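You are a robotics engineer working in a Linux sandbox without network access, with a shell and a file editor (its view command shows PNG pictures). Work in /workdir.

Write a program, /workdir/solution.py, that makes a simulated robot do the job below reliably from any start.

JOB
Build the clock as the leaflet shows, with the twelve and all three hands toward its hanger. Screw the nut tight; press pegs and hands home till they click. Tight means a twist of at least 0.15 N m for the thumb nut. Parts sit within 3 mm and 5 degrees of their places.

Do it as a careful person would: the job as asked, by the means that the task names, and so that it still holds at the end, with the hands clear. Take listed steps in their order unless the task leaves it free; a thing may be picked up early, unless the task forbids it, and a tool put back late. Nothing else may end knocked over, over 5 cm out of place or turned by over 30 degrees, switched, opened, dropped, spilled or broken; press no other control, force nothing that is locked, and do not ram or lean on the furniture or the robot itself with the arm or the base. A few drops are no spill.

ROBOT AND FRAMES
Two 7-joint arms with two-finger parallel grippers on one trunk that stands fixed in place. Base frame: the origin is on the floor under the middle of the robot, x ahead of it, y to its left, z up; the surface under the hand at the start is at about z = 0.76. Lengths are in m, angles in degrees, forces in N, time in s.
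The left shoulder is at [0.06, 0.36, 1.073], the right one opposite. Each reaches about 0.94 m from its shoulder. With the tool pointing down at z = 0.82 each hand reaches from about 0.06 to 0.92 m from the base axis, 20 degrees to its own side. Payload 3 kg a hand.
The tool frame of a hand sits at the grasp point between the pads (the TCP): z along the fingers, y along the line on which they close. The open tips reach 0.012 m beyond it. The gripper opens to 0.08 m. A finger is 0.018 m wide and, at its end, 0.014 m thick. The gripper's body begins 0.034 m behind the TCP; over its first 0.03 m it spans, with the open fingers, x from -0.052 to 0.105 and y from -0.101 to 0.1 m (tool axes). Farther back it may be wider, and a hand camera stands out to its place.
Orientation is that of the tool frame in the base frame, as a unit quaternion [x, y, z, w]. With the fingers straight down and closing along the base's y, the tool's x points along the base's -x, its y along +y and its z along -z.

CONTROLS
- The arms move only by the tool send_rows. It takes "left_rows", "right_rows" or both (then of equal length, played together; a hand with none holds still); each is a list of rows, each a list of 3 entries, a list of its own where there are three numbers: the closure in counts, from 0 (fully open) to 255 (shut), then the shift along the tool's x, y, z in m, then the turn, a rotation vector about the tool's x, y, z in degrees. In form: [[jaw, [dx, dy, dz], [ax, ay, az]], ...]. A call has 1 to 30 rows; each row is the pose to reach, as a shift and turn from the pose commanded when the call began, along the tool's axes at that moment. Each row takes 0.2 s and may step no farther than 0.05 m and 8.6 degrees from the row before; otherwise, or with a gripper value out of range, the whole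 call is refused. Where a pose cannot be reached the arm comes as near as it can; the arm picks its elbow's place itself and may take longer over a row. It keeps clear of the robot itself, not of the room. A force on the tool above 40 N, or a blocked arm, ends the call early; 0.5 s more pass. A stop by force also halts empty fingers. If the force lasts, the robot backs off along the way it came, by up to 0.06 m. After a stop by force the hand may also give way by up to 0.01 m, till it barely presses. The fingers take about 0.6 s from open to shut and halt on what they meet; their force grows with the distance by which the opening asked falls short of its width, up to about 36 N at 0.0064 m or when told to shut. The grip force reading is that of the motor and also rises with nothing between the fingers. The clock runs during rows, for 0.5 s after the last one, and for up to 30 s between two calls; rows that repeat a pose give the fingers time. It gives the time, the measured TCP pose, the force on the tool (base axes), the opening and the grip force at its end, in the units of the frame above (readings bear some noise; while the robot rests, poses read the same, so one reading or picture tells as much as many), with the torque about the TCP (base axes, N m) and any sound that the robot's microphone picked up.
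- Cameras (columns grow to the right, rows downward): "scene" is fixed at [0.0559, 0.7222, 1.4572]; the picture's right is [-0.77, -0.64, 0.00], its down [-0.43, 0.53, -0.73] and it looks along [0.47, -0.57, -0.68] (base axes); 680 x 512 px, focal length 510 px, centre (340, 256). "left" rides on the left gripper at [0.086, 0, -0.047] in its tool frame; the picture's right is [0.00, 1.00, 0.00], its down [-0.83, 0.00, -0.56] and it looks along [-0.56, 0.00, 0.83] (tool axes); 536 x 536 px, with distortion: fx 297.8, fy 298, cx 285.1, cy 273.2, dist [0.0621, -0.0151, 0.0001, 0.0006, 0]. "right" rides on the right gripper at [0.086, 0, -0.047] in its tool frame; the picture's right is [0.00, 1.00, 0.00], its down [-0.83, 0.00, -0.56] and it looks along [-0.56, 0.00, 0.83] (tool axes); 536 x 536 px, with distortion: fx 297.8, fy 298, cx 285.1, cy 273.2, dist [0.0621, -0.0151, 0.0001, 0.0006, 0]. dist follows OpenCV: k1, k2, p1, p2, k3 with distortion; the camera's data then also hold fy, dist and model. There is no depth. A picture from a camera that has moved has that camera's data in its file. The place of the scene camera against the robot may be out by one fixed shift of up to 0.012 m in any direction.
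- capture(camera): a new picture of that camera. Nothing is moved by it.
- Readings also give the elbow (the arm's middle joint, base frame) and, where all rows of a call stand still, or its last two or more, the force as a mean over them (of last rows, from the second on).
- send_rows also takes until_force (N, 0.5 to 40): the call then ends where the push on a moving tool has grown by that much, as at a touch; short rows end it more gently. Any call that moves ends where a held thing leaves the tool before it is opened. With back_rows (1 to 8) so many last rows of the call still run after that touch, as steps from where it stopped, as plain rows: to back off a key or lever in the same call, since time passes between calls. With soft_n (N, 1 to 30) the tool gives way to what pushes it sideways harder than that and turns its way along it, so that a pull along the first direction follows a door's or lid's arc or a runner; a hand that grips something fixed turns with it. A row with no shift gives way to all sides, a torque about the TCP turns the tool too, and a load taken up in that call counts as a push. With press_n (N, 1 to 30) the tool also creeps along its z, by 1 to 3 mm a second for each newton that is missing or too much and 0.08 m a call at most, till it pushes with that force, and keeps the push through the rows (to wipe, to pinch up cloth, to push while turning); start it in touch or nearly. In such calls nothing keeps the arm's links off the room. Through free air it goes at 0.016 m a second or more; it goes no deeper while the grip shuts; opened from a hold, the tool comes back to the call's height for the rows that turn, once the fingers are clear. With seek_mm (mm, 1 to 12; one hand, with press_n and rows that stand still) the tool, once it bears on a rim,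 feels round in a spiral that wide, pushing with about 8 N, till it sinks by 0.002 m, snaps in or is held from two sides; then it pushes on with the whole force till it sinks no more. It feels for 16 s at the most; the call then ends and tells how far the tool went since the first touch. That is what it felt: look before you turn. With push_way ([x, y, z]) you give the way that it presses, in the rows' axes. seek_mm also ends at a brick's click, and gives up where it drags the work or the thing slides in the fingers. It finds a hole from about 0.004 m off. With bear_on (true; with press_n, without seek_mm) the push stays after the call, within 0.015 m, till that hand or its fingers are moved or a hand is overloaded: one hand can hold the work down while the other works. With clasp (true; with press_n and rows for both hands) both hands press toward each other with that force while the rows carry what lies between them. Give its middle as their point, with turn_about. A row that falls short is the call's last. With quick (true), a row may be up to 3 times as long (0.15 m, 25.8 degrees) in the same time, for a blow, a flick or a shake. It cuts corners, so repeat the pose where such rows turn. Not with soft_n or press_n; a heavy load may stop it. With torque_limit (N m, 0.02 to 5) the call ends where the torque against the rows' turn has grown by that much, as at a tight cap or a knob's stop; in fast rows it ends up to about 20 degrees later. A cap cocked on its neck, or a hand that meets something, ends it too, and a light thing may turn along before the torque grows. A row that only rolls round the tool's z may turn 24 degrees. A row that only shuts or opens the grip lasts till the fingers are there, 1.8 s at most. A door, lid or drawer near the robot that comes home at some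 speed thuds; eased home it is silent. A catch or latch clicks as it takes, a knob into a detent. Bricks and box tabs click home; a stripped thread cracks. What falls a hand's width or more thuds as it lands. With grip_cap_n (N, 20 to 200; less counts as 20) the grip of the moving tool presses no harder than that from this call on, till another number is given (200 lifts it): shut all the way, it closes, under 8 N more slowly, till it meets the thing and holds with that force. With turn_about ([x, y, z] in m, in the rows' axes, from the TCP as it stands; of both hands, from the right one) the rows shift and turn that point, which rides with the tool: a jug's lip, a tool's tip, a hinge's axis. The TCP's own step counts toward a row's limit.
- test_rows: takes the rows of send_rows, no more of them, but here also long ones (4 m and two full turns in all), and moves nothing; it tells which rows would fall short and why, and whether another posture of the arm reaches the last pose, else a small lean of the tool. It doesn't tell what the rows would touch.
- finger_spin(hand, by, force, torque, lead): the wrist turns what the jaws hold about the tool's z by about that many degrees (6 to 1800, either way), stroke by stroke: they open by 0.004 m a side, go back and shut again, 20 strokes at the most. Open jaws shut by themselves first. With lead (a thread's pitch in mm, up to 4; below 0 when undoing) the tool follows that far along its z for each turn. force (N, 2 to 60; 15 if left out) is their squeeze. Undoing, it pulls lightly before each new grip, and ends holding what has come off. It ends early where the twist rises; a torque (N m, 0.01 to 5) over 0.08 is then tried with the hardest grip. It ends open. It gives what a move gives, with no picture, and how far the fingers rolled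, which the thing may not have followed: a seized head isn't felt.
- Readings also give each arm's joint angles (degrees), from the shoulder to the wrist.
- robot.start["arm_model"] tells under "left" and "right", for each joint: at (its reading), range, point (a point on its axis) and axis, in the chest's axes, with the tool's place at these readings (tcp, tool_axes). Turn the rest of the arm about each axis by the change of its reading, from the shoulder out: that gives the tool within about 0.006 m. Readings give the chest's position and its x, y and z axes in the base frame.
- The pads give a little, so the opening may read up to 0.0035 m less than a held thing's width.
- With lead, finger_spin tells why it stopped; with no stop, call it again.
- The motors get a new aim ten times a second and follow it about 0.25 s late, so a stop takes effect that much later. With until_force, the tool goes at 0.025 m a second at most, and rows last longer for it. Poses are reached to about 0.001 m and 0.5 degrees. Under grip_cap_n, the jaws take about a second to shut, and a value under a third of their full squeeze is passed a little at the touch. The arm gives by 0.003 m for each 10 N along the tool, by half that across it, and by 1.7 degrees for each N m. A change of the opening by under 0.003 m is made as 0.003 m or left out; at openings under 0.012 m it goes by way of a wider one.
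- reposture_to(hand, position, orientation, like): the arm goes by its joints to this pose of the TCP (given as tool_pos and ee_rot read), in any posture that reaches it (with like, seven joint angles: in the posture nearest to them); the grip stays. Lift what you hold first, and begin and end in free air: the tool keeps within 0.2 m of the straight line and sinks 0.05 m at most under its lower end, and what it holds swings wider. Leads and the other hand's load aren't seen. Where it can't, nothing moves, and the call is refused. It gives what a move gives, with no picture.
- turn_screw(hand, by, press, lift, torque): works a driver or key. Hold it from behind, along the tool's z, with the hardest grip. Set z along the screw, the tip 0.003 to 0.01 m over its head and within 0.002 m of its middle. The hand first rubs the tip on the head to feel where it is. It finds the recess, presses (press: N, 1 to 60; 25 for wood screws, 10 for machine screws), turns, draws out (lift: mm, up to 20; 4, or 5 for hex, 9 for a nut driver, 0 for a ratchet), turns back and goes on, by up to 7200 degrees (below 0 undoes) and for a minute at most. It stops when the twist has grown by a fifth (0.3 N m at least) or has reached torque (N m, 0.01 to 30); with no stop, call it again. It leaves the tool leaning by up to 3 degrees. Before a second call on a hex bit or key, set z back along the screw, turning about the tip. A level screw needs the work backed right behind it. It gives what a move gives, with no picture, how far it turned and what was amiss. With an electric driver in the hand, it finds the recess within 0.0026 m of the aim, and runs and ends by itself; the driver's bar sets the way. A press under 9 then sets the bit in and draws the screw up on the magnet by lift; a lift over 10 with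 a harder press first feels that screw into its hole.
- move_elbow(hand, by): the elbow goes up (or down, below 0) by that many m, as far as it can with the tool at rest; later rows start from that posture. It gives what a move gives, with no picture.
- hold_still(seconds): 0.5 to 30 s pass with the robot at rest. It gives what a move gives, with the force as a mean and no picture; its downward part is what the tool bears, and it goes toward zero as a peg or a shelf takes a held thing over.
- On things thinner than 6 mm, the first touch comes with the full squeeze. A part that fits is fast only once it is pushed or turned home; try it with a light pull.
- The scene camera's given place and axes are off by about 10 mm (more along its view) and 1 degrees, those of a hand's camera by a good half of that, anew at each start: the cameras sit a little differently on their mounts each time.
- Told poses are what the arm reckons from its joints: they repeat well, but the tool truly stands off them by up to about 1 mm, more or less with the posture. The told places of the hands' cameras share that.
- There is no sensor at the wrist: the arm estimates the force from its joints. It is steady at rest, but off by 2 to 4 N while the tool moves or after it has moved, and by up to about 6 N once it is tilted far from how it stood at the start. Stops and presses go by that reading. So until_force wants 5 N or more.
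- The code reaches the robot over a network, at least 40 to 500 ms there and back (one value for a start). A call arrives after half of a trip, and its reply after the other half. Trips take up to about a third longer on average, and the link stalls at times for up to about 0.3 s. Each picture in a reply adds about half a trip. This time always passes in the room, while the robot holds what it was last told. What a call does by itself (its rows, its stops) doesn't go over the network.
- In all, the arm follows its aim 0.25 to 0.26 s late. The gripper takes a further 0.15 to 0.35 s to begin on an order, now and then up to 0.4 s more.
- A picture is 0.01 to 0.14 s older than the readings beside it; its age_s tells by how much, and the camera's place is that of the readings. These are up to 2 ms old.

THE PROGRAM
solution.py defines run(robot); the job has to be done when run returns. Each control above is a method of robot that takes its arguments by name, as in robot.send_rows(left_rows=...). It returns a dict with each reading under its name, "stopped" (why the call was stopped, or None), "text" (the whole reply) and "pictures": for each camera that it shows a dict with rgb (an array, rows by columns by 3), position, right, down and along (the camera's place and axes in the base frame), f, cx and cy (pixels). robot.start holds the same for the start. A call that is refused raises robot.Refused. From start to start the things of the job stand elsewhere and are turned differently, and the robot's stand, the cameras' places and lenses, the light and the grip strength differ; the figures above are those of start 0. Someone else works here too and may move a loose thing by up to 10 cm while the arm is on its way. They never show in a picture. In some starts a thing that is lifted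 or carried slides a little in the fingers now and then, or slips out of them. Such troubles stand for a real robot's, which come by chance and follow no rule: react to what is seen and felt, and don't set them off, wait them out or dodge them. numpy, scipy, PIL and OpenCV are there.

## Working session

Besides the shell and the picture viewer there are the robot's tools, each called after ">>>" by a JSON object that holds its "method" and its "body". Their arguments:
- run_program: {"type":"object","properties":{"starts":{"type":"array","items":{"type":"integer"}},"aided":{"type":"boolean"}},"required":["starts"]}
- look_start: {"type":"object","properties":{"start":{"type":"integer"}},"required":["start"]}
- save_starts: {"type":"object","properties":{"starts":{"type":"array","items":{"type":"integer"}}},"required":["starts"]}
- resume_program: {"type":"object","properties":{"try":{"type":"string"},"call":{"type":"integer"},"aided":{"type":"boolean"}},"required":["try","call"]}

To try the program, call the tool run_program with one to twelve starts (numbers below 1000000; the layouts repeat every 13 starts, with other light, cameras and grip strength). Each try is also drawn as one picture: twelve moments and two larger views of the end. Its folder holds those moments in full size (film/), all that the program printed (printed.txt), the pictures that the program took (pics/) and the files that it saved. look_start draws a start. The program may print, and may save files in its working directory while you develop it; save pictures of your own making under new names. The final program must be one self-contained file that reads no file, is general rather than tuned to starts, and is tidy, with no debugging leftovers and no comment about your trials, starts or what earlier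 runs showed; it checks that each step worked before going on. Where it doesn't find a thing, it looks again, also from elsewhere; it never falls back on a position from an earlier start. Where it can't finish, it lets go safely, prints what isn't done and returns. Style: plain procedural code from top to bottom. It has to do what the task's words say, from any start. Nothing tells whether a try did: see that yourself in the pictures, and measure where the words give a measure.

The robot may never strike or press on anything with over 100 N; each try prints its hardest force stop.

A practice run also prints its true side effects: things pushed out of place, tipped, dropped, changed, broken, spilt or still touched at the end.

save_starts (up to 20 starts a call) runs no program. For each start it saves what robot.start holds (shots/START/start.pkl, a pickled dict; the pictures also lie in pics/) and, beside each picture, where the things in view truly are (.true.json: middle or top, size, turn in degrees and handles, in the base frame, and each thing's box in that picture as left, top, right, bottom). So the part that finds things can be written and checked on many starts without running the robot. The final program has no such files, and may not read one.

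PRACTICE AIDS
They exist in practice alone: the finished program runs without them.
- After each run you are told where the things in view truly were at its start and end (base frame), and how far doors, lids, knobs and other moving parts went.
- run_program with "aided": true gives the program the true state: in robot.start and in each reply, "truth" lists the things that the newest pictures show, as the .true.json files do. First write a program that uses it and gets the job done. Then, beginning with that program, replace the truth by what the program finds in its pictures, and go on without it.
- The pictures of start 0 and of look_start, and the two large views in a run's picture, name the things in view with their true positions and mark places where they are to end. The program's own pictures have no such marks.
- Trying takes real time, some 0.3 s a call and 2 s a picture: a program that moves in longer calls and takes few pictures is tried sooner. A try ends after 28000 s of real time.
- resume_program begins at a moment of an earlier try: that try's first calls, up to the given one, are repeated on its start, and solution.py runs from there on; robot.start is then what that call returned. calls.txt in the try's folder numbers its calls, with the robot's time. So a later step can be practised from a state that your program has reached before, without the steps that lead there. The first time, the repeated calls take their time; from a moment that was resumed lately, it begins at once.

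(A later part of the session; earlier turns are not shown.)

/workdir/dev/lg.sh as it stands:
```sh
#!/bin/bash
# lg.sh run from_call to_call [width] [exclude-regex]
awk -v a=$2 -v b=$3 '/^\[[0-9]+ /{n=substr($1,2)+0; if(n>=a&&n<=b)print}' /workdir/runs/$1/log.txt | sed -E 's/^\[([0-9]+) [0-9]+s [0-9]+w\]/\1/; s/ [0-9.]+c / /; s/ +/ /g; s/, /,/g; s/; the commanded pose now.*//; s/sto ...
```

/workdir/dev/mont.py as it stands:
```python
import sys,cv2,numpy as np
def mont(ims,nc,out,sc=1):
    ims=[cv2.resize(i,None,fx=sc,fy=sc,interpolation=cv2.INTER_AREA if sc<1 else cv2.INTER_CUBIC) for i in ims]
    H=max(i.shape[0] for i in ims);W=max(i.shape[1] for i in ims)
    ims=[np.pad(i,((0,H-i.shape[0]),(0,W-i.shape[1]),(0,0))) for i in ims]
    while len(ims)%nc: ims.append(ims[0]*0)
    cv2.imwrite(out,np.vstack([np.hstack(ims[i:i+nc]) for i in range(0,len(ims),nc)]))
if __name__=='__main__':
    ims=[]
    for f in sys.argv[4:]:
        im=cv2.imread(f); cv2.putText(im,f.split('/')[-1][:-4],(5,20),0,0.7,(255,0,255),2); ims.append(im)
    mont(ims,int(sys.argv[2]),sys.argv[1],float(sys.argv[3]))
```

```bash
cd /workdir; cat dev/src/f_grip.py
```

```text
# ---------------------------------------------------------------- choosing a grip

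def grips_from_above(part):
    """Grips on a part that stands or lies flat, as (cost, use, axes, point held, width, depths)."""
    name, axis = part['kind'], part['axes'][:, 2]
    kind = KINDS[name]
    square = align(-Z, -np.sign(axis[2]) * axis)
    depths = {'dial': (0.011, 0.012), 'rubber washer': (0.008, 0.0095, 0.0113),
              'brass washer': (0.009, 0.0105, 0.0118)}.get(name, (0.009, 0.0105, 0.012, 0.0135))
    for count in range(24):
        yaw, ready, cost = 15 * count, axis[2] > np.cos(np.radians(9)), 0
        if name in POINTERS:
            # A hub is eight-sided and lies still in the fingers only by its flats.
            from_blade = 22.5 + yaw
            yaw, ready = heading(part['axes'][:, 0]) + from_blade, ready and count % 3 == 0
            cost = 2 * (abs(wrap(from_blade, 180)) > 45) + 0.5 * (abs(wrap(from_blade)) < 90)
        for pitch in (0, 20, -15, 35):
            yield (cost + abs(pitch) / 15, 'fit' if ready and pitch == 0 else 'shift',
                   square @ attitude(yaw, pitch), part['at'], kind['width'], depths)


def grips_from_the_side(part):
    """Grips on a part whose axis lies level, in the same form."""
    kind, at, axis = KINDS[part['kind']], part['at'], part['axes'][:, 2]
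    peg = 'peg' in part['kind']
    for yaw in (heading(axis), heading(axis) + 180):
        for pitch in (0, -12, 10, 25):
            for roll in (0, -12, 12, -22, 22):
                cost, axes = abs(pitch) / 15 + abs(roll) / 10, attitude(yaw, pitch, roll)
                if peg:
                    # The other hand can take the head if it points away from the camera.
                    lean = np.degrees(np.arctan2(-axis @ axes[:, 2], -axis @ axes[:, 0]))
                    yield (cost, 'hand over' if -16 < lean < 13 else 'shift', axes, at - 0.016 * axis,
                           STEM_WIDTH, (0.0072, 0.0085, 0.0095, 0.0105))
                if part['kind'] not in POINTERS:
                    yield cost + 0.5, 'shift', axes, at, kind['width'], (0.0072, 0.0085, 0.0095, 0.0105)
            ends = (at - 0.0035 * axis, PEG_LENGTH, (0.0065, 0.009, 0.0115)) if peg else (
                at, kind['height'], (0.0065, 0.009, 0.012, 0.0145))
            yield (abs(pitch) / 15 + peg, 'shift', attitude(yaw + 90, pitch), *ends)


def grip_options(part, shift_only):
    """Every grip on a part, the least awkward first."""
    options = []
    styles = grips_from_above(part) if abs(part['axes'][2, 2]) > 0.75 else grips_from_the_side(part)
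    for cost, use, axes, point, width, depths in styles:
        centred = width == STEM_WIDTH or part['kind'] == 'dial'
        for aside in (0,) if centred else (0, -0.0035, 0.0035, -0.006, 0.006):
            purpose = 'shift' if aside or shift_only else use
            for depth in depths:
                for spare, squeeze in ((0.008, 0), (0.005, 1)):
                    options.append({
                        'cost': (cost + 6 * (purpose == 'shift') + 300 * abs(aside)
                                 + 400 * (depth - depths[0]) + squeeze + (purpose == 'shift' and centred)),
                        'use': purpose, 'axes': axes, 'at': point - axes @ [aside, 0, depth],
                        'width': width, 'opening': width + spare})
    return sorted(options, key=lambda option: option['cost'])


def crowding(at, axes, openings, solids):
    """A cost for how close the gripper comes to other things on its way to this pose."""
    points = np.concatenate([gripper_points(opening) for opening in openings]) @ axes.T + at
    if axes[2, 2] > -0.99:
        points = np.r_[points, points - 0.012 * axes[:, 2], points - 0.03 * axes[:, 2]]
    room, furniture = clearances(points, solids), room_to_furniture(points)
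    if room.min() < -0.002 or furniture < -0.02:
        return np.inf
    beside = solids[:, 5] > height_of(points).min()
    return (5000 * max(0, -room.min()) + 500 * max(0, 0.003 - room[beside].min(initial=1))
            + 120 * max(0, 0.025 - furniture))


def solids_near(at, target=None):
    solids = obstacles(target)
    return solids[outline_distance(to_board(at), solids) < 0.14]


def effort(arm, joints):
    """A cost for a posture: far from the present one, stretched out, or near a joint's end."""
    low, high = np.transpose(robot_state['model'][arm]['range'])
    spare = np.minimum(joints - low, high - joints).min()
    return (np.abs(joints - reading(arm, 'joint angles')).max() / 150 + max(0, 15 - spare) / 10
            + max(0, 120 - joints[3]) / 40 + abs(joints[2]) / 25)


def hold_of(part, grip):
    """How the part will lie in the tool frame once the pads have squared it."""
    at, axes = grip['axes'].T @ (part['at'] - grip['at']), grip['axes'].T @ part['axes']
    axis = axes[:, 2]
    if abs(axis[1]) > 0.7:
        squared = align(axis, np.sign(axis[1]) * Y)
    else:
        squared, at = align(axis, unit(axis * [1, 0, 1])), at * [1, 0, 1]
    lying = align(part['axes'][:, 2], np.sign(part['axes'][2, 2]) * Z if abs(part['axes'][2, 2]) > 0.75
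                  else unit(level(part['axes'][:, 2])))
    return {'kind': part['kind'], 'at': at, 'axes': squared @ axes, 'width': grip['width'],
            'resting': lying @ grip['axes']}


def plan_grip(part, goal, shift_only, before=None):
    """The best grip of either arm on a part that is to end at `goal`; ties go to the one before."""
    solids = solids_near(part['at'], part)
    best, postures = {'cost': np.inf}, {}
    for option in grip_options(part, shift_only):
        if option['cost'] >= best['cost']:
            break
        at, axes = option['at'], option['axes']
        cost = option['cost'] + crowding(at, axes, (option['opening'], option['width']), solids)
        cost += sum(2.5 for old in board['failed grips'] if alike(option, old, 0.006, 10))
        cost += before is not None and not alike(option, before, np.inf, 10)
        for arm in ARMS if cost < best['cost'] else ():
            key = (arm, axes.tobytes(), option['use'])
            if key not in postures:
                postures[key] = posture_for(arm, at, axes)
                if (postures[key] is None or posture_for(arm, at - 0.05 * axes[:, 2], axes) is None
                        or option['use'] == 'fit' and not plan_placing(arm, hold_of(part, option), goal)):
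                    postures[key] = None
            if postures[key] is not None and cost + effort(arm, postures[key]) < best['cost']:
                best = {**option, 'arm': arm, 'cost': cost + effort(arm, postures[key])}
    if 'arm' not in best:
        raise Setback(f'the {part["kind"]} cannot be gripped where it lies')
    return best


def alike(first, second, distance, degrees):
    return (norm(first['at'] - second['at']) < distance
            and norm(rotation_vector(first['axes'] @ second['axes'].T)) < degrees)


def holding_axes(load, yaw):
    """Tool axes that hold the load level, for a hand or the dial with its x at this heading."""
    axes = align(attitude(0) @ load['axes'][:, 2], Z) @ attitude(0)
    directed = load['kind'] in POINTERS or load['kind'] == 'dial'
    return turn(Z, yaw - directed * heading(axes @ load['axes'][:, 0])) @ axes


def plan_placing(arm, load, goal):
    """Tool axes and a posture that hold the load over its place; None if there are none."""
    name = load['kind']
    directed = name in POINTERS or name == 'dial'
    solids = solids_near(goal)
    hover = goal + 0.04 * Z if 'peg' in name else at_height(goal, SHAFT_TOP + 0.025)
    plans = []
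    for yaw in [heading(board['hanger'])] if directed else range(0, 360, 15):
        axes = holding_axes(load, yaw)
        cost = crowding(goal - axes @ load['at'], axes, [0.024], solids) if 'peg' in name else 0
        plans.append((cost, axes))
    best = (np.inf, None, None)
    for cost, axes in sorted(plans, key=lambda plan: plan[0]):
        joints = posture_for(arm, hover - axes @ load['at'], axes) if cost < best[0] else None
        if joints is not None:
            cost += effort(arm, joints) + (abs(joints[6] + 45) / 40 if name == 'nut' else 0)
            best = min(best, (cost, axes, joints), key=lambda plan: plan[0])
    return best[1:] if best[0] < np.inf else None


# ---------------------------------------------------------------- picking up and putting down

def forget(part):
    parts[:] = [other for other in parts if other is not part]


def look_again_at_dial(dial, views):
    face = spot_rim(views[:1])
    moved = face is None or norm(level(face - dial['at'])) > 0.01
    pose = face is not None and measure_dial(
        views, face, heading(dial['axes'][:, 0]) if dial['twelve known'] and not moved else None)
    if not pose:
        forget(dial)
        raise Setback('the dial is not where it was')
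    dial.update({'at': pose[0], 'axes': pose[1], 'twelve known': True})


def look_again(part, views):
    """Bring a part and its neighbours up to date. Views from before it moved are dropped."""
    colour = KINDS[part['kind']]['colour']
    others = [other for other in parts if other is not part and other['kind'] != 'dial']
    for half in (0.025, 0.13):
        found = [each for each in find_parts(views[-1:], [colour], part['at'], half)
                 if all(norm(each['at'] - other['at']) > 0.009 for other in others)]
        if found:
            break
    else:
        forget(part)
        raise Setback(f'the {part["kind"]} is not where it was')
    newest = min(found, key=lambda each: norm(each['at'] - part['at']))
    both = identify(views, colour, newest['at']) if len(views) > 1 else None
    if not both or both['quality'] < newest['quality'] - 0.15 and norm(newest['at'] - part['at']) > 0.003:
        del views[:-1]
        both = newest
    part.update(both, looks=part.get('looks', 0) + 1)
    for other in others:
        if norm(other['at'] - part['at']) < 0.05 and other['kind'] not in POINTERS:
            again = identify(views, KINDS[other['kind']]['colour'], other['at'])
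            if again and again['kind'] == other['kind'] and norm(again['at'] - other['at']) < 0.007:
                other.update(again)


def approach(part, goal, shift_only=False):
    """Look at a part from far and near over its grip, till the plan holds. Returns the grip."""
    views = []
    grip = plan_grip(part, goal, shift_only)
    for _ in range(5):
        arm, at, axes = grip['arm'], grip['at'], grip['axes']
        steps_back = ((0.06, 0.09), (0.03, 0.11), (0, 0.09), (0, 0.05))
        if part['kind'] == 'dial':
            views, steps_back = [], ((0.09, 0.16), (0.05, 0.16), *steps_back)
        far = look_from(arm, [(at - axes @ [aside, 0, back], axes) for aside, back in steps_back])
        if not far:
            raise Setback(f'there is no room to look at the {part["kind"]}')
        views.append(far)
        for near in (False, True):
            if near:
                raised = grip['at'] - 0.07 * grip['axes'][:, 2]
                if norm(level(raised - arms[arm]['at'])) > 0.01:
                    move(arm, raised, grip['axes'], grip['opening'] + 0.012, step=0.03)
                move(arm, grip['at'] - 0.035 * grip['axes'][:, 2], grip['axes'], grip['opening'], until_force=12)
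                views.append(look(arm))
            (look_again_at_dial if part['kind'] == 'dial' else look_again)(part, views)
            before, grip = grip, plan_grip(part, goal, shift_only, grip)
            if grip['arm'] != arm or not alike(grip, before, 0.012 if near else 0.03, 12 if near else 32):
                break
        else:
            return grip
        if near:
            back_off(arm, 0.04)
    raise Setback(f'the {part["kind"]} does not keep its place')


def pick_up(part, grip):
    """Go down from the last look, grip the part and lift it."""
    arm, at, axes = grip['arm'], grip['at'], grip['axes']
    move(arm, at - 0.02 * axes[:, 2], axes, grip['opening'], step=0.01)
    stopped = move(arm, at, step=0.005, until_force=TOUCH)['stopped']
    short = (at - arms[arm]['at']) @ axes[:, 2]
    if stopped and short > 0.002 or abs(set_opening(arm, 0) + 0.0012 - grip['width']) > 0.0028:
        board['failed grips'].append(grip)
        set_opening(arm, grip['opening'])
        raise Setback(f'the fingers did not close on the {part["kind"]}')
    arms[arm]['load'] = hold_of(part, {**grip, 'at': arms[arm]['at']})
    forget(part)
    carry(arm, arms[arm]['at'] - 0.04 * axes[:, 2], step=0.02)


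def see_load(view):
    """Measure how the part lies in the fingers; it may have slid."""
    load = arms[view['arm']]['load']
    kind = KINDS[load['kind']]
    at, axes = view['at'] + view['axes'] @ load['at'], view['axes'] @ load['axes']
    pointer = load['kind'] in POINTERS
    patches = [make_patch(view, at, kind['colour'], reach_of(kind['shape']) * (0.8 if pointer else 1) + 0.008, 0.0005)]
    at, axes, _ = fit_pose(patches, kind['shape'], at, axes, [0.0005, 0.0003, 0.001, 0, 2, 5 * pointer], view['axes'])
    if overlap(patches, kind['shape'], at, axes) > 0.6:
        load.update(at=view['axes'].T @ (at - view['at']), axes=view['axes'].T @ axes)


def free_spots(near, room):
    """Places on the mat with this much room round them, the nearest first."""
    local = grid_points(np.arange(MAT_EDGE + 0.055, 0.09, 0.015), np.arange(-0.16, 0.6, 0.015), [0])
    local = local[outline_distance(local, obstacles()[2:]).min(1) > room]
    spots = local @ board['axes'].T + board['at']
    return spots[np.argsort(norm(spots - near, axis=1))]


def put_down(arm):
    """Lay the load on a free piece of the mat, the way up that suits the next grip."""
    load = arms[arm]['load']
    name, shape = load['kind'], KINDS[load['kind']]['shape']
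    rise = (load['resting'] @ load['axes'])[2, 2]
    topple = rise < -0.75 if 'peg' in name else abs(rise) < 0.75
    opening = 0.045 if topple else load['width'] + 0.01
    outline = np.concatenate(shape) @ load['axes'].T + load['at']
    solids = obstacles()
    room = 0.1 if name == 'dial' else 0.06 if topple else 0.04
    for spot in free_spots(arms[arm]['at'], room)[::3][:25]:
        plans = []
        for spin in range(0, 360, 30):
            axes = turn(Z, spin) @ load['resting']
            lowest = min((outline @ axes[2]).min(), (gripper_points(opening) @ axes[2]).min() - 0.0005)
            at = spot - level(axes @ load['at']) - lowest * Z
            placed = {'kind': name, 'at': at + axes @ load['at'], 'axes': axes @ load['axes']}
            feet = np.array(part_solids(placed))[:, :2]
            if (outline_distance(feet, solids[2:]).min() < 0.015 or outline_distance(feet, [MAT]).max() > -0.015
                    or crowding(at + 0.001 * Z, axes, [opening], solids) > 1):
                continue
            joints = posture_for(arm, at + 0.04 * Z, axes)
            if joints is not None and posture_for(arm, spot + 0.02 * Z, attitude(0)) is not None:
                stem_away = 'peg' in name and -placed['axes'][:, 2] @ board['axes'][:, 0] > -0.3
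                plans.append((effort(arm, joints) + 2 * stem_away, at, axes, joints, placed))
        if plans:
            break
    else:
        raise Setback(f'there is no free place for the {name}')
    _, at, axes, joints, placed = min(plans, key=lambda plan: plan[0])
    travel(arm, joints, axes)
    carry(arm, at + 0.012 * Z, step=0.02)
    carry(arm, at - 0.0005 * Z, step=0.004, until_force=TOUCH)
    let_go(arm, opening)
    if topple:
        placed['at'] = tip_over(arm, placed)
    move(arm, arms[arm]['at'] + 0.05 * Z)
    parts.append(placed)


def let_go(arm, opening):
    arms[arm]['load'] = None
    set_opening(arm, opening)


def tip_over(arm, part):
    """Push over a part that stands on its rim or on its head. Returns about where it lands."""
    kind, axis, closing = KINDS[part['kind']], part['axes'][:, 2], unit(level(arms[arm]['aim'][:, 1]))
    if 'peg' in part['kind']:
        way, height, half = -np.sign(closing @ board['axes'][:, 0] + 1e-6) * closing, 0.015, STEM_WIDTH / 2
    else:
        way, height, half = -unit(level(axis)), max(kind['height'] + 0.0015, kind['width'] / 2), kind['height'] / 2
    start = at_height(part['at'], height + FINGER_TIP)
    move(arm, start, align(arms[arm]['aim'][:, 2], -Z) @ arms[arm]['aim'])
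    move(arm, start + way * (0.0225 - half + 0.75 * kind['width']), step=0.004, until_force=TOUCH)
    return at_height(part['at'] + way * 0.85 * kind['width'], kind['height'] / 2)


def hand_over(giver):
    """Pass a peg that is held by its stem to the other hand, which takes it by the head."""
    taker, load = OTHER[giver], arms[giver]['load']
    lean = np.degrees(np.arctan2(-load['axes'][2, 2], -load['axes'][0, 2]))
    yaw = heading(board['axes'][:, 0]) - 90 * SIDE[giver]
    meeting, axes = from_board(0, -0.035, 0.1), attitude(yaw, -45 + lean / 2)

    def taking_pose(at, axes):
        along, closing = -axes @ load['axes'][:, 2], -axes[:, 1]
        closing = unit(closing - along * (closing @ along))
        return at + axes @ load['at'] - 0.009 * along, np.c_[np.cross(closing, along), closing, along]

    at, taker_axes = taking_pose(meeting, axes)
    postures = [posture_for(arm, spot, way, (-20, 0, -40)) for arm, spot, way in
                ((giver, meeting, axes), (taker, at - 0.085 * taker_axes[:, 2], taker_axes))]
    if any(joints is None for joints in postures):
        raise Setback('the hands cannot meet over the tray')
    travel(giver, postures[0], axes)
    travel(taker, postures[1], taker_axes, company=True)
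    see_load(look(giver))
    at, taker_axes = taking_pose(arms[giver]['at'], arms[giver]['axes'])
    move(taker, at - 0.04 * taker_axes[:, 2], taker_axes, 0.026)
    look(taker)
    move(taker, at - 0.025 * taker_axes[:, 2])
    blocked = move(taker, at, step=0.005, until_force=TOUCH)['stopped']
    if blocked or abs(set_opening(taker, 0) + 0.0012 - KINDS[load['kind']]['width']) > 0.0025:
        set_opening(taker, 0.026)
        check_load(giver, back_off(taker, 0.07))
        raise Setback(f'the {taker} hand could not take the {load["kind"]}')
    let_go(giver, 0.02)
    arms[taker]['load'] = {'kind': load['kind'], 'at': np.array([0, 0, 0.009]), 'axes': attitude(0),
                           'width': KINDS[load['kind']]['width'], 'resting': attitude(0)}
    carry(taker, at - 0.07 * taker_axes[:, 2], step=0.025)
    return taker


def next_candidate(name):
    """The handiest part of this kind, or else one that looks much like it and is least examined."""
    for closely in (False, True, None):
        same = [part for part in parts if part['kind'] == name]
        similar = [part for part in parts if part['kind'] == LOOK_ALIKES.get(name) and part.get('looks', 0) < 2]
        if same or similar:
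            return max(same, key=handiness) if same else min(similar, key=lambda part: part['quality'])
        if closely is not None:
            survey(closely)
    raise Setback(f'no {name} is in sight')


def fetch(name, goal):
    """Get a part of this kind into the fingers, the right way up. Returns the arm."""
    for _ in range(7):
        part = next_candidate(name)
        grip = approach(part, goal)
        if part['kind'] != name:
            back_off(grip['arm'], 0.04)
            continue
        pick_up(part, grip)
        if grip['use'] == 'fit':
            return grip['arm']
        if grip['use'] == 'hand over':
            return hand_over(grip['arm'])
        put_down(grip['arm'])
    raise Setback(f'the {name} does not come to lie the right way up')


def handiness(part):
    """Higher for a part that stands upright, lies free and has not been fumbled."""
    others = [norm(other['at'] - part['at']) for other in parts if other is not part]
    fumbles = sum(norm(grip['at'] - part['at']) < 0.03 for grip in board['failed grips'])
    return (part['axes'][2, 2] > 0.9) + 10 * min([0.05] + others) + part.get('quality', 2) - fumbles
```

```bash
cd /workdir; cat dev/src/g_steps.py; cat dev/off.py
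```

```text
# ---------------------------------------------------------------- parts that go on the shaft

LOWEST_OVER_SHAFT = 0.052       # lower than this, the TCP brings the palm onto the shaft's tip
PRESS, NUT_TORQUE, THREAD_PITCH = 22, 0.22, 0.75


def views_of_clock(arm):
    """A slanting and a steep picture of the shaft by an empty hand, which stays over it."""
    over = at_height(board['shaft'], SHAFT_TOP + 0.035)
    present = heading(-arms[arm]['aim'][:, 0])
    slanting = look_from(arm, [(over, attitude(present + extra)) for extra in (0, 30, -30, 60, -60, 90, -90, 180)])
    if not slanting:
        raise Setback(f'the {arm} hand cannot look at the clock')
    move(arm, over - arms[arm]['aim'] @ [0.05, 0, 0.03])
    return [slanting, look(arm)]


def darker_disc(view, centre):
    """How sharply the rubber washer's rim shows round a point, black on black as it is."""
    ways = np.array([turn(Z, bearing) @ X for bearing in range(0, 360, 6)])
    colours, _ = sample(view, centre + ways[:, None] * np.array([[0.0075], [0.011], [0.015], [0.0185]]))
    steps = np.diff(np.log(colours.sum(-1) + 10))
    return np.median(steps[:, 1] - (steps[:, 0] + steps[:, 2]) / 2)


def seen_on_shaft(name, views):
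    """The pose in which a part sits on the shaft, home or not; None if it is not there."""
    kind, shaft = KINDS[name], board['shaft']
    if name == 'dial':
        pose = measure_dial(views, shaft + DIAL_FACE * Z, heading(board['hanger']))
        return pose if pose and norm(level(pose[0] - shaft)) < 0.005 else None
    if name == 'rubber washer':
        centre = shaft + SEATS[name] * Z
        return (centre, np.eye(3)) if sum(darker_disc(view, centre) for view in views) > 0.07 else None
    shape, pointer = kind['shape'], name in POINTERS
    fits = []
    for step in (0.001, 0.0005):
        patches = [make_patch(view, shaft + SEATS[name] * Z, kind['colour'], reach_of(shape) + 0.02, step)
                   for view in views]
        for patch in patches:
            if not pointer:
                screen_off(patch, [lathe((4, 47), (4, 59), (2, 83))], shaft, np.eye(3))
            for other in POINTERS[:POINTERS.index(name)] if pointer else ():
                if KINDS[other]['colour'] == kind['colour']:
                    screen_off(patch, KINDS[other]['shape'], *board['fitted'][other])
        starts = fits or [(shaft + height * Z, turn(Z, yaw)) for yaw in range(0, 360, 4 if pointer else 360)
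                          for height in np.arange(SEATS[name], SEATS[name] + 0.017, 0.004)]
        start = min(starts, key=lambda pose: np.sum(mismatch(patches, shape, *pose) ** 2))
        fits = [fit_pose(patches, shape, *start, [0.0003, 0.0003, 0.005, 2, 2, 10 * pointer])[:2]]
    return fits[0] if overlap(patches, shape, *fits[0]) > 0.5 else None


def see_held_dial(view):
    load = arms[view['arm']]['load']
    face = view['at'] + view['axes'] @ load['at'] - 0.005 * Z
    twelve = heading(view['axes'] @ load['axes'][:, 0])
    for tolerance in (0.016, 0.003):
        face, twelve, _, count = fit_holes([view], DIAL_HOLES, face, twelve, [0.002, 0.001, 0.001, 10], tolerance)
    if count >= 3:
        load.update(at=view['axes'].T @ (face + 0.005 * Z - view['at']), axes=view['axes'].T @ turn(Z, twelve))


def load_height(arm):
    return height_of(arms[arm]['at'] + arms[arm]['axes'] @ arms[arm]['load']['at'])


def feel_in(arm, force, width):
    """Press down and feel round for the hole."""
    check_load(arm, stand(arm, 3, press_n=force, seek_mm=width))


def lower_onto_shaft(arm, height):
    """Thread the load on the shaft and bring its middle down to about this height."""
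    load = arms[arm]['load']
    name = load['kind']
    plan = plan_placing(arm, load, board['shaft'])
    if not plan:
        raise Setback(f'the {arm} hand cannot bring the {name} to the shaft')
    axes = plan[0]
    travel(arm, plan[1], axes)
    near = look(arm)
    if name == 'dial':
        see_held_dial(near)
    else:
        see_load(near)
        carry(arm, arms[arm]['at'] - axes @ [0.045, 0, 0.01])
        views = [near, look(arm)]
        if not (locate_shaft(views) or locate_shaft(views, 0.015)):
            raise Setback('the shaft is not where it was')
    if name == 'dial' or name in POINTERS:
        axes = turn(Z, heading(board['hanger']) - heading(axes @ load['axes'][:, 0])) @ axes
    underside = np.concatenate(KINDS[name]['shape'])[:, 2].min()
    offset = axes @ load['at']
    height = max(height, LOWEST_OVER_SHAFT + offset[2])
    carry(arm, at_height(board['shaft'], SHAFT_TOP + 0.02 - underside) - offset, axes=axes)
    carry(arm, at_height(board['shaft'], SHAFT_TOP + 0.003 - underside) - offset, step=0.01)
    for _ in range(3):
        carry(arm, at_height(arms[arm]['at'], height - offset[2]), step=0.003, until_force=6)
        if load_height(arm) < height + 0.003:
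            return
        if name == 'dial' or name in POINTERS:
            feel_in(arm, 9, 2)
        else:
            nudge(arm)
    if load_height(arm) > height + 0.003:
        raise Setback(f'the {name} does not go down the shaft')


def nudge(arm):
    """Work a washer or the nut past a step of the shaft, on which it rests off centre."""
    start = arms[arm]['at']
    for yaw in (0, 180, 90, 270):
        aside = start + turn(Z, yaw) @ arms[arm]['aim'][:, 0] * 0.0012
        carry(arm, aside + 0.002 * Z)
        if not carry(arm, aside - 0.004 * Z, step=0.002, until_force=6)['stopped']:
            return


def leave_shaft(arm):
    let_go(arm, float(reading(arm, 'finger_gap')) + 0.014)
    move(arm, at_height(arms[arm]['at'], SHAFT_TOP + 0.035), step=0.02)


def inspect_shaft(name, arm):
    """Look at the clock. Returns the part's pose on the shaft, or None."""
    views = views_of_clock(arm)
    if KINDS[name]['colour'] != 'gold':
        locate_shaft(views)
    return seen_on_shaft(name, views)


def bring_to_shaft(name, height, again):
    """Fetch a part and thread it on, unless it has landed there before. Returns the arm."""
    if again:
        arm = board['last arm']
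        if inspect_shaft(name, arm):
            return arm
    arm = board['last arm'] = fetch(name, board['shaft'])
    lower_onto_shaft(arm, height)
    return arm


def close_on_shaft(arm, at, opening, yaws):
    """Bring the open fingers down round a part on the shaft, to a TCP position."""
    present = heading(-arms[arm]['aim'][:, 0])
    over = at_height(at, SHAFT_TOP + 0.025)
    set_opening(arm, opening)
    if not look_from(arm, [(over, attitude(yaw)) for yaw in sorted(yaws, key=lambda yaw: abs(wrap(yaw - present)))]):
        raise Setback(f'the {arm} hand cannot reach the shaft')
    move(arm, over)
    move(arm, at, step=0.004, until_force=TOUCH)


def press_from_above(arm, top, opening, yaws):
    """Push a part home with the finger tips. Returns whether it clicked."""
    clicks = robot_state['clicks']
    close_on_shaft(arm, top + (FINGER_TIP - 0.001) * Z, opening, yaws)
    if robot_state['clicks'] == clicks:
        stand(arm, 8, press_n=PRESS + 6)
    move(arm, at_height(arms[arm]['at'], SHAFT_TOP + 0.035), step=0.02)
    return robot_state['clicks'] > clicks


def turn_to_hanger(arm, name, pose):
    """Grip the dial or a hand where it sits and turn it toward the hanger."""
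    at, axes = pose
    error = wrap(heading(board['hanger']) - heading(axes[:, 0]))
    yaws = range(0, 360, 15) if name == 'dial' else heading(axes[:, 0]) + np.array([22.5, -22.5, 157.5, -157.5])
    grip = at_height(board['shaft'], height_of(at) + 0.011)
    yaws = [yaw for yaw in yaws if posture_for(arm, grip, attitude(yaw + error)) is not None]
    close_on_shaft(arm, grip, KINDS[name]['width'] + 0.012, yaws)
    set_opening(arm, 0)
    move(arm, arms[arm]['at'], turn(Z, error) @ arms[arm]['aim'], torque_limit=0.3)
    leave_shaft(arm)


def off_hanger(pose):
    return abs(wrap(heading(pose[1][:, 0]) - heading(board['hanger'])))


def fit_washer(name, again):
    arm = bring_to_shaft(name, SEATS[name] + 0.003, again)
    if arms[arm]['load']:
        leave_shaft(arm)
    pose = inspect_shaft(name, arm)
    if not pose:
        raise Setback(f'the {name} is not on the shaft')
    board['fitted'][name] = pose


def fit_dial(name, again):
    arm = bring_to_shaft(name, SEATS[name] - 0.0005, again)
    if arms[arm]['load']:
        leave_shaft(arm)
    for _ in range(4):
        pose = seen_on_shaft(name, views_of_clock(arm))
        if not pose:
            raise Setback('the dial is not on the shaft')
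        if height_of(pose[0]) > SEATS[name] + 0.002:
            press_from_above(arm, pose[0] + 0.005 * Z, 0.016, range(0, 360, 30))
        elif off_hanger(pose) > 1.5:
            turn_to_hanger(arm, name, pose)
        else:
            board['fitted'][name] = pose
            board.update(face=pose[0] - 0.005 * Z, twelve=heading(pose[1][:, 0]))
            return
    raise Setback('the dial does not sit as it should')


def screw_nut(name, again):
    arm = bring_to_shaft(name, THREAD_TOP - 0.001, again)
    if not arms[arm]['load']:
        pose = inspect_shaft(name, arm)
        close_on_shaft(arm, at_height(board['shaft'], height_of(pose[0]) + 0.009), 0.036, range(0, 360, 15))
    arms[arm]['load'] = None
    for _ in range(5):
        reply = call('finger_spin', hand=arm, by=1800, lead=THREAD_PITCH, torque=NUT_TORQUE)
        adopt_pose(arm)
        if reply['stopped'] and 'torque asked' in reply['stopped']:
            break
    arms[arm]['aim'] = arms[arm]['axes']
    leave_shaft(arm)
    views = views_of_clock(arm)
    pose = seen_on_shaft(name, views)
    if not (reply['stopped'] and 'torque asked' in reply['stopped'] and pose):
        raise Setback('the nut does not tighten')
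    board['fitted'][name] = pose
    locate_shaft(views)
    pose = measure_dial(views, board['face'], board['twelve'])
    if pose:
        board.update(face=pose[0] - 0.005 * Z, twelve=heading(pose[1][:, 0]))


def press_hand(name, again):
    clicks = board.setdefault(f'clicks before {name}', robot_state['clicks'])
    arm = bring_to_shaft(name, SEATS[name] + 0.001, again)
    load = arms[arm]['load']
    if load:
        if robot_state['clicks'] == clicks:
            check_load(arm, stand(arm, 8, press_n=PRESS))
        leave_shaft(arm)
    for _ in range(4):
        pose = inspect_shaft(name, arm)
        if not pose:
            raise Setback(f'the {name} is not on the shaft')
        if off_hanger(pose) > 3:
            turn_to_hanger(arm, name, pose)
        elif robot_state['clicks'] == clicks:
            top = at_height(board['shaft'], SEATS[name] + KINDS[name]['height'] / 2)
            press_from_above(arm, top, 0 if name == 'second hand' else 0.008, range(0, 360, 30))
        else:
            board['fitted'][name] = pose
            return
    raise Setback(f'the {name} does not click home toward the hanger')


# ---------------------------------------------------------------- the hour pegs

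def peg_kind(hour):
    return 'red peg' if hour % 3 == 0 else 'gold peg'


def track_dial(view):
    """Follow the dial by its open holes; the case has a little play between its chocks."""
    face, twelve = board['face'], board['twelve']
    open_holes = DIAL_HOLES[[hour % 12 for hour in range(1, 13) if hour not in board['pegs']]]
    for tolerance in (0.009, 0.002):
        face, twelve, _, count = fit_holes([view], open_holes, face, twelve, [0.003, 0.003, 0.0004, 1], tolerance)
    if count:
        board['shaft'] = board['shaft'] + level(face - board['face'])
        board['hanger'] = turn(Z, twelve - board['twelve']) @ board['hanger']
        board['face'], board['twelve'] = face, twelve


def peg_stands(hour, view):
    """Whether a peg of the right colour stands in this hour's hole."""
    head = hole_at(hour) + 0.006 * Z
    patches = [make_patch(view, head, KINDS[peg_kind(hour)]['colour'], 0.018, 0.0005)]
    at, axes, _ = fit_pose(patches, [PEG_HEAD], head, np.eye(3), [0.001, 0.001, 0.003, 0, 0, 0])
    return overlap(patches, [PEG_HEAD], at, axes) > 0.65 and norm(at - head) < 0.007


def set_peg(hour, again):
    name, clicks = peg_kind(hour), board.setdefault(f'clicks before {hour}', robot_state['clicks'])
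    arm = board['last arm']
    if not (again and peg_stands(hour, views_of_clock(arm)[1])):
        arm = board['last arm'] = fetch(name, hole_at(hour) + 0.006 * Z)
        load = arms[arm]['load']
        plan = plan_placing(arm, load, hole_at(hour) + 0.006 * Z)
        if not plan:
            raise Setback(f'the {arm} hand cannot bring the {name} to its hole')
        travel(arm, plan[1], plan[0])
        view = look(arm)
        see_load(view)
        track_dial(view)
        offset = plan[0] @ (load['at'] - 0.013 * load['axes'][:, 2])
        carry(arm, hole_at(hour) + 0.006 * Z - offset, step=0.015)
        carry(arm, hole_at(hour) - 0.006 * Z - offset, step=0.003, until_force=6)
        if robot_state['clicks'] == clicks:
            feel_in(arm, PRESS, 3)
        let_go(arm, 0.024)
        move(arm, at_height(arms[arm]['at'], DIAL_FACE + 0.055), step=0.025)
        if not peg_stands(hour, look(arm)):
            raise Setback(f'the {name} does not stand in the hole of the {hour}')
    radial = heading(hole_at(hour) - board['face'])
    for _ in range(2):
        if robot_state['clicks'] == clicks:
            press_from_above(arm, hole_at(hour) + 0.012 * Z, 0, radial + np.array([0, 180, 30, -30, 150, -150]))
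    if robot_state['clicks'] == clicks:
        raise Setback(f'the peg of the {hour} does not click')
    board['pegs'].append(hour)


def room_to_roll(part):
    """How far a peg on its side can roll before it goes over the front edge that it lies on."""
    x, _, height = to_board(part['at'])
    if 'peg' not in part['kind'] or height > TRAY_TOP:
        return np.inf
    edge = MAT_EDGE if height > 0.003 else TABLE_EDGE
    return (x - edge) / max(norm(part['axes'][1:, 2]), 0.3)


def secure_edge_pegs(_, again):
    """Lay the pegs that could roll off the table's front edge farther in."""
    for _ in range(4):
        part = min(parts, key=room_to_roll)
        if room_to_roll(part) > 0.008:
            return
        grip = approach(part, board['shaft'], shift_only=True)
        pick_up(part, grip)
        put_down(grip['arm'])


# ---------------------------------------------------------------- the job

def start_up(robot):
    start = robot.start
    robot_state.update(robot=robot, readings=dict(start), model=start['arm_model'], clicks=0,
                       chest_at=np.array(start['chest position']), chest_axes=np.transpose(start['chest axes']))
    parts.clear()
    board.clear()
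    board.update({'fitted': {}, 'pegs': [], 'failed grips': [], 'last arm': 'right'})
    for arm in ARMS:
        at, axes = tool_pose(arm)
        arms[arm] = {'at': at, 'axes': axes, 'aim': axes, 'jaw': 0, 'load': None,
                     'mount': axes.T @ told_axes(start['pictures'][arm]), 'calibration': np.zeros(6),
                     'offset': np.zeros(3), 'balance': np.ones(3, np.float32)}


def take_stock(_, again):
    """Find the board, set up both cameras, and find the clock and its loose parts."""
    find_board()
    for arm in ARMS:
        calibrate(arm)
    views = survey()
    near_shaft = sorted(views, key=lambda view: norm(camera_pose(view)[0] - board['shaft']))[:3]
    if not locate_shaft(near_shaft, 0.02):
        raise Setback('the shaft is not in sight')
    if not any(locate_hanger(view) for view in near_shaft):
        raise Setback('the hanger is not in sight')


def clear_hands():
    """Lift both hands off the work and lay down whatever they hold."""
    for arm in ARMS:
        try:
            if 'at' in board and height_of(arms[arm]['at']) < SHAFT_TOP + 0.02:
                check_load(arm, back_off(arm, min(0.07, SHAFT_TOP + 0.03 - height_of(arms[arm]['at']))))
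            if arms[arm]['load']:
                put_down(arm)
        except Setback as trouble:
            print(f'While clearing the {arm} hand: {trouble}.')


def attempt(step, subject):
    """Do a step; after a setback clear the hands, look everything over and try again."""
    for count in range(5):
        try:
            if count and step is not take_stock:
                survey()
            step(subject, count > 0)
            return True
        except Setback as trouble:
            print(f'Setback: {trouble}.')
            clear_hands()
    return False


def run(robot):
    start_up(robot)
    steps = [('finding the parts', take_stock, None), ('securing the pegs at the edge', secure_edge_pegs, None),
             ('rubber washer', fit_washer, 'rubber washer'), ('dial', fit_dial, 'dial'),
             ('brass washer', fit_washer, 'brass washer'), ('nut', screw_nut, 'nut')]
    steps += [(f'peg {hour}', set_peg, hour) for hour in (12, 3, 6, 9, 1, 2, 4, 5, 7, 8, 10, 11)]
    steps += [(name, press_hand, name) for name in POINTERS]
    while steps and attempt(*steps[0][1:]):
        steps.pop(0)
    for arm in ARMS:
        try:
            any(step_aside(arm, rest) for rest in rest_postures(arm))
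        except Setback as trouble:
            print(f'While drawing back: {trouble}.')
    print('Not done: ' + ', '.join(step[0] for step in steps) + '.' if steps else 'The clock is built.')
import glob,pickle,os,time,sys
from mont import mont
for f in sorted(glob.glob('/workdir/dev/src/*.py')): exec(compile(open(f).read(),f,'exec'))
np.set_printoptions(suppress=True,precision=4,linewidth=170)
def load(f): return pickle.load(open(f,'rb'))
class Fake:
    class Refused(Exception): pass
    def capture(s,camera): return {'pictures':{camera:s.pic},'text':''}
fake=Fake(); _st=load('/workdir/shots/0/start.pkl')
robot_state.update(clicks=0,robot=fake,readings=dict(_st),model=_st['arm_model'],chest_at=np.array(_st['chest position']),chest_axes=np.array(_st['chest axes']).T)
for h in ARMS:
    M=tool_pose(h)[1].T@told_axes(_st['pictures'][h]); c=np.load(f'/tmp/c_{h}.npy')
    arms[h]={'mount':M,'calibration':np.r_[M@c[:3],np.degrees(M@c[3:])],'balance':np.ones(3,np.float32),'load':None,'offset':np.array([-.0004,-.0002,-.0022]) if h=='right' else np.array([0,0,.0006])}
arms['right']['calibration']=np.r_[np.array([2.17,-3.26,1.84])/1000,.1,.21,-.23]; arms['left']['calibration']=np.r_[np.array([-9.27,-2.97,9.95])/1000,-.32,-.14,.38]
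board.update(at=np.array([.4797,-.125,.7685]),axes=np.eye(3))
def load_view(f,h):
    pic=load(f); fake.pic=pic; r=robot_state['readings']; r[h+'_tool_pos']=pic['tcp']; r[h+'_finger_gap']=pic.get('gap',0.08)
    v=look(h); v['truth']=pic.get('truth'); return v
def wb(v,box):
    r0,r1,c0,c1=box; m=np.median(v['rgb'][r0:r1,c0:c1].reshape(-1,3),0); arms[v['arm']]['balance']=(m[1]/m).astype(np.float32)
def overlay(view,centre,colour,half,step,shape=None,at=None,axes=None,z=3):
    p=make_patch(view,centre,colour,half,step)
    c,_=sample(view,plane_points(centre,np.c_[p['axes'][:,1],p['axes'][:,0]],half,step))
    im=cv2.resize(np.clip(c[...,::-1],0,255).astype(np.uint8),None,fx=z,fy=z,interpolation=cv2.INTER_CUBIC)
    def cont(m,col):
        cs,_=cv2.findContours((cv2.resize(m.astype(np.float32),None,fx=z,fy=z)>0.5).astype(np.uint8),cv2.RETR_LIST,cv2.CHAIN_APPROX_NONE); cv2.drawContours(im,cs,-1,col,1)
    cont(p['mask'],(255,255,0))
    if shape is not None: cont(silhouette(p,shape,at,axes),(255,0,255))
    return im

def vload(f):
    """load a vNNN.pkl view of the debug build and restore the state"""
    d=load(f); rgb=cv2.imdecode(d['png'],1)[...,::-1]
    for h in ARMS: arms[h]=d['arms'][h]; robot_state['readings'][h+'_joint angles']=d['joints'][h]
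    board.clear(); board.update(d['board']); parts[:]=d['parts']
    v={k:d[k] for k in ('arm','at','axes','focal','centre','warp','gap','truth','n')}
    v['raw']=rgb; v['rgb']=cv2.GaussianBlur(rgb.astype(np.float32),(0,0),0.7); v['open']=beside_fingers(v)
    robot_state['readings'][v['arm']+'_finger_gap']=v['gap']
    return v
def vs_(run,ns): return [vload(f'/workdir/runs/{run}/v{n:03d}.pkl') for n in ns]
def show(items,out='/tmp/o.png',z=2,cols=4):
    """items: (view, centre, colour, half, step, part or None)"""
    ims=[]
    for v,c,col,half,step,p in items:
        im=overlay(v,c,col,half,step,*((KINDS[p['kind']]['shape'],p['at'],p['axes']) if p else ()),z=z); ims.append(cv2.resize(im,(330,330),interpolation=cv2.INTER_AREA))
    while len(ims)%cols: ims.append(0*ims[0])
    cv2.imwrite(out,np.vstack([np.hstack(ims[i:i+cols]) for i in range(0,len(ims),cols)]))
```

```bash
cd /workdir; ls runs/024_start12 | head -20; dev/lg.sh 024_start12 0 40 260; echo; head -c 2500 runs/024_start12/calls.txt; echo; grep -n -i "refus\|no way" runs/024_start*/calls.txt | cut -c1-500 | head
```

```text
calls.txt
film
film.png
log.txt
pics
printed.txt
solution.py
v001.pkl
v002.pkl
v003.pkl
v004.pkl
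v005.pkl
v006.pkl
v007.pkl
v008.pkl
v009.pkl
v010.pkl
v011.pkl
v012.pkl
v013.pkl
3 step_aside v0 left True
18 calibrate v7 right [-8.0,-0.6,4.9] [-0.13 -0.65 -1.66] off[-0.0,-0.3,-0.9] board[ 0.5292 -0.2247 0.769 ] 1.15
20 step_aside v7 right True
21 PRINT Setback: the left arm cannot go there: it found no way there; nothing moved.
38 calibrate v14 right [-9.0,0.8,4.6] [ 0.18 -0.43 -1.02] off[0.0,-0.4,-0.7] board[ 0.5297 -0.2249 0.769 ] 0.74
40 step_aside v14 right True

1 1.2 s send_rows
2 2.0 s send_rows
3 3.9 s reposture_to
4 6.8 s reposture_to
5 6.8 s capture
6 8.4 s send_rows
7 9.9 s reposture_to
8 10.0 s capture
9 11.5 s reposture_to
10 11.6 s capture
11 13.2 s reposture_to
12 13.2 s capture
13 15.3 s reposture_to
14 15.3 s capture
15 17.3 s reposture_to
16 17.4 s capture
17 19.1 s reposture_to
18 19.2 s capture
19 20.4 s send_rows
20 22.6 s reposture_to
21 23.4 s send_rows
22 24.1 s send_rows
23 26.7 s reposture_to
24 26.7 s capture
25 27.6 s send_rows
26 29.2 s reposture_to
27 29.2 s capture
28 30.8 s reposture_to
29 30.9 s capture
30 32.4 s reposture_to
31 32.5 s capture
32 34.5 s reposture_to
33 34.6 s capture
34 36.5 s reposture_to
35 36.6 s capture
36 38.3 s reposture_to
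37 38.4 s capture
38 39.5 s send_rows
39 41.7 s reposture_to
40 42.5 s send_rows
41 43.3 s send_rows
42 46.0 s reposture_to
43 46.0 s capture
44 46.9 s send_rows
45 48.4 s reposture_to
46 48.4 s capture
47 50.0 s reposture_to
48 50.0 s capture
49 51.6 s reposture_to
50 51.6 s capture
51 53.7 s reposture_to
52 53.8 s capture
53 55.7 s reposture_to
54 55.8 s capture
55 57.5 s reposture_to
56 57.6 s capture
57 58.8 s send_rows
58 61.0 s reposture_to
59 61.8 s send_rows
60 62.5 s send_rows
61 65.1 s reposture_to
62 65.1 s capture
63 66.0 s send_rows
64 67.4 s reposture_to
65 67.5 s capture
66 69.1 s reposture_to
67 69.1 s capture
68 70.7 s reposture_to
69 70.7 s capture
70 72.8 s reposture_to
71 72.9 s capture
72 74.8 s reposture_to
73 74.9 s capture
74 76.6 s reposture_to
75 76.7 s capture
76 77.8 s send_rows
77 80.0 s reposture_to
78 80.8 s send_rows
79 81.5 s send_rows
80 84.2 s reposture_to
81 84.3 s capture
82 85.1 s send_rows
83 86.7 s reposture_to
84 86.8 s capture
85 88.3 s reposture_to
86 88.4 s capture
87 89.9 s reposture_to
88 90.0 s capture
89 92.1 s reposture_to
90 92.1 s capture
91 94.1 s reposture_to
92 94.1 s capture
93 95.8 s reposture_to
94 95.9 s capture
95 97.0 s send_rows
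96 99.2 s reposture_to
97 100.0 s reposture_to
98 100.8 s reposture_to
```

```bash
cd /workdir; dev/lg.sh 024_start5 40 110 230
```

```text
43 survey v18 
43 locate_shaft v18 True [0.5706 0.0995 0.769 ]
43 locate_hanger v18 True -1.00
43 attempt v18 ==== take_stock None True
43 plan_grip v18 right shift c7.1 [0,0,0] b[-221.9,239.0,6.6] w0.014 o0.022
45 look_again v19 gold peg b[-223.1,239.9,-2.5] up0.00 hd-53.3 err[0.6,0.2,-0.6] true yaw-142 tilt90 q0.95 n1
45 plan_grip v19 left shift c13.9 [-53,-12,-22] b[-227.4,239.1,7.0] w0.014 o0.022
46 step_aside v19 right True
48 look_again v20 gold peg b[-223.3,239.6,-1.4] up0.00 hd-51.8 err[0.4,0.0,0.5] true yaw-142 tilt90 q0.93 n2
48 plan_grip v20 left shift c11.9 [-52,-12,-22] b[-227.6,238.7,8.1] w0.014 o0.022
51 look_again v21 gold peg b[-223.5,239.6,-1.3] up-0.00 hd-52.0 err[0.2,-0.1,0.7] true yaw-142 tilt90 q0.93 n3
51 plan_grip v21 left shift c11.6 [-52,-12,-22] b[-227.8,238.7,8.3] w0.014 o0.022
55 pick_up v21 left shift gap 0.0126
56 PRINT Setback: the left arm cannot go there: it found no way there; nothing moved.
58 PRINT While clearing the left hand: the left arm cannot go there: it found no way there; nothing moved.
65 left {} [0.36,0.1074,0.8754] F [0.2,-2.1,-1.1] gap 0.0801 ['heard: thud']
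66 step_aside v24 right True
70 survey v26 
70 plan_grip v26 right shift c6.4 [90,0,0] b[-207.4,44.2,15.1] w0.014 o0.022
72 look_again v27 gold peg b[-207.1,42.5,5.5] up0.00 hd130.3 err[-1.0,0.2,-1.6] true yaw-49 tilt90 q0.96 n1
72 plan_grip v27 right shift c8.3 [130,0,0] b[-207.1,42.5,14.0] w0.014 o0.022
74 look_again v28 gold peg b[-207.3,42.3,5.7] up0.00 hd129.9 err[-1.1,-0.1,-1.4] true yaw-49 tilt90 q0.94 n2
74 plan_grip v28 right shift c6.6 [130,0,0] b[-207.3,42.3,12.9] w0.014 o0.022
77 look_again v29 gold peg b[-207.0,42.2,7.7] up0.00 hd130.5 err[-0.9,-0.2,0.7] true yaw-49 tilt90 q0.92 n3
77 plan_grip v29 right shift c6.5 [131,0,0] b[-207.0,42.2,14.9] w0.014 o0.022
81 pick_up v29 right shift gap 0.0129
86 put_down v29 right None
86 attempt v29 ==== secure_edge_pegs None True
86 plan_grip v29 right fit c0.3 [120,0,0] b[15.8,-146.8,18.2] w0.026 o0.034
88 look_again v30 rubber washer b[16.0,-145.5,11.0] up1.00 hd169.6 err[-0.7,-0.9,0.9] true yaw0 tilt0 q0.96 n1
88 plan_grip v30 right fit c0.2 [120,0,0] b[16.0,-145.5,19.0] w0.026 o0.034
91 look_again v31 rubber washer b[16.2,-145.4,11.7] up1.00 hd76.4 err[-0.5,-0.9,1.6] true yaw0 tilt0 q0.95 n2
91 plan_grip v31 right fit c0.1 [120,0,0] b[16.2,-145.4,19.7] w0.026 o0.034
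95 pick_up v31 right fit gap 0.024
98 prior right hold[0.0,0.0,8.0] ax[ 0. 0. -1.] rubber washer b[-62.4,223.5,107.5] up1.00 hd2.7 err[-0.1,-0.1,-0.5] true yaw61 tilt4
98 see_load v32 right hold[-0.3,-0.1,6.8] ax[-0.01 0. -1. ] rubber washer b[-62.7,223.7,108.7] up1.00 hd0.6 err[-0.3,0.0,0.7] true yaw61 tilt4
100 locate_shaft v33 True [0.5695 0.0994 0.769 ]
109 locate_shaft v35 True [0.5695 0.0995 0.769 ]
109 seen_on_shaft v35 rubber washer b[-62.8,224.1,27.6] up1.00 hd-180.0 err[-0.5,-0.5,0.5] true yaw61 tilt0
109 attempt v35 ==== fit_washer rubber washer True
109 plan_grip v35 left fit c0.5 [-30,0,0] b[-8.9,459.0,25.2] w0.042 o0.050
```

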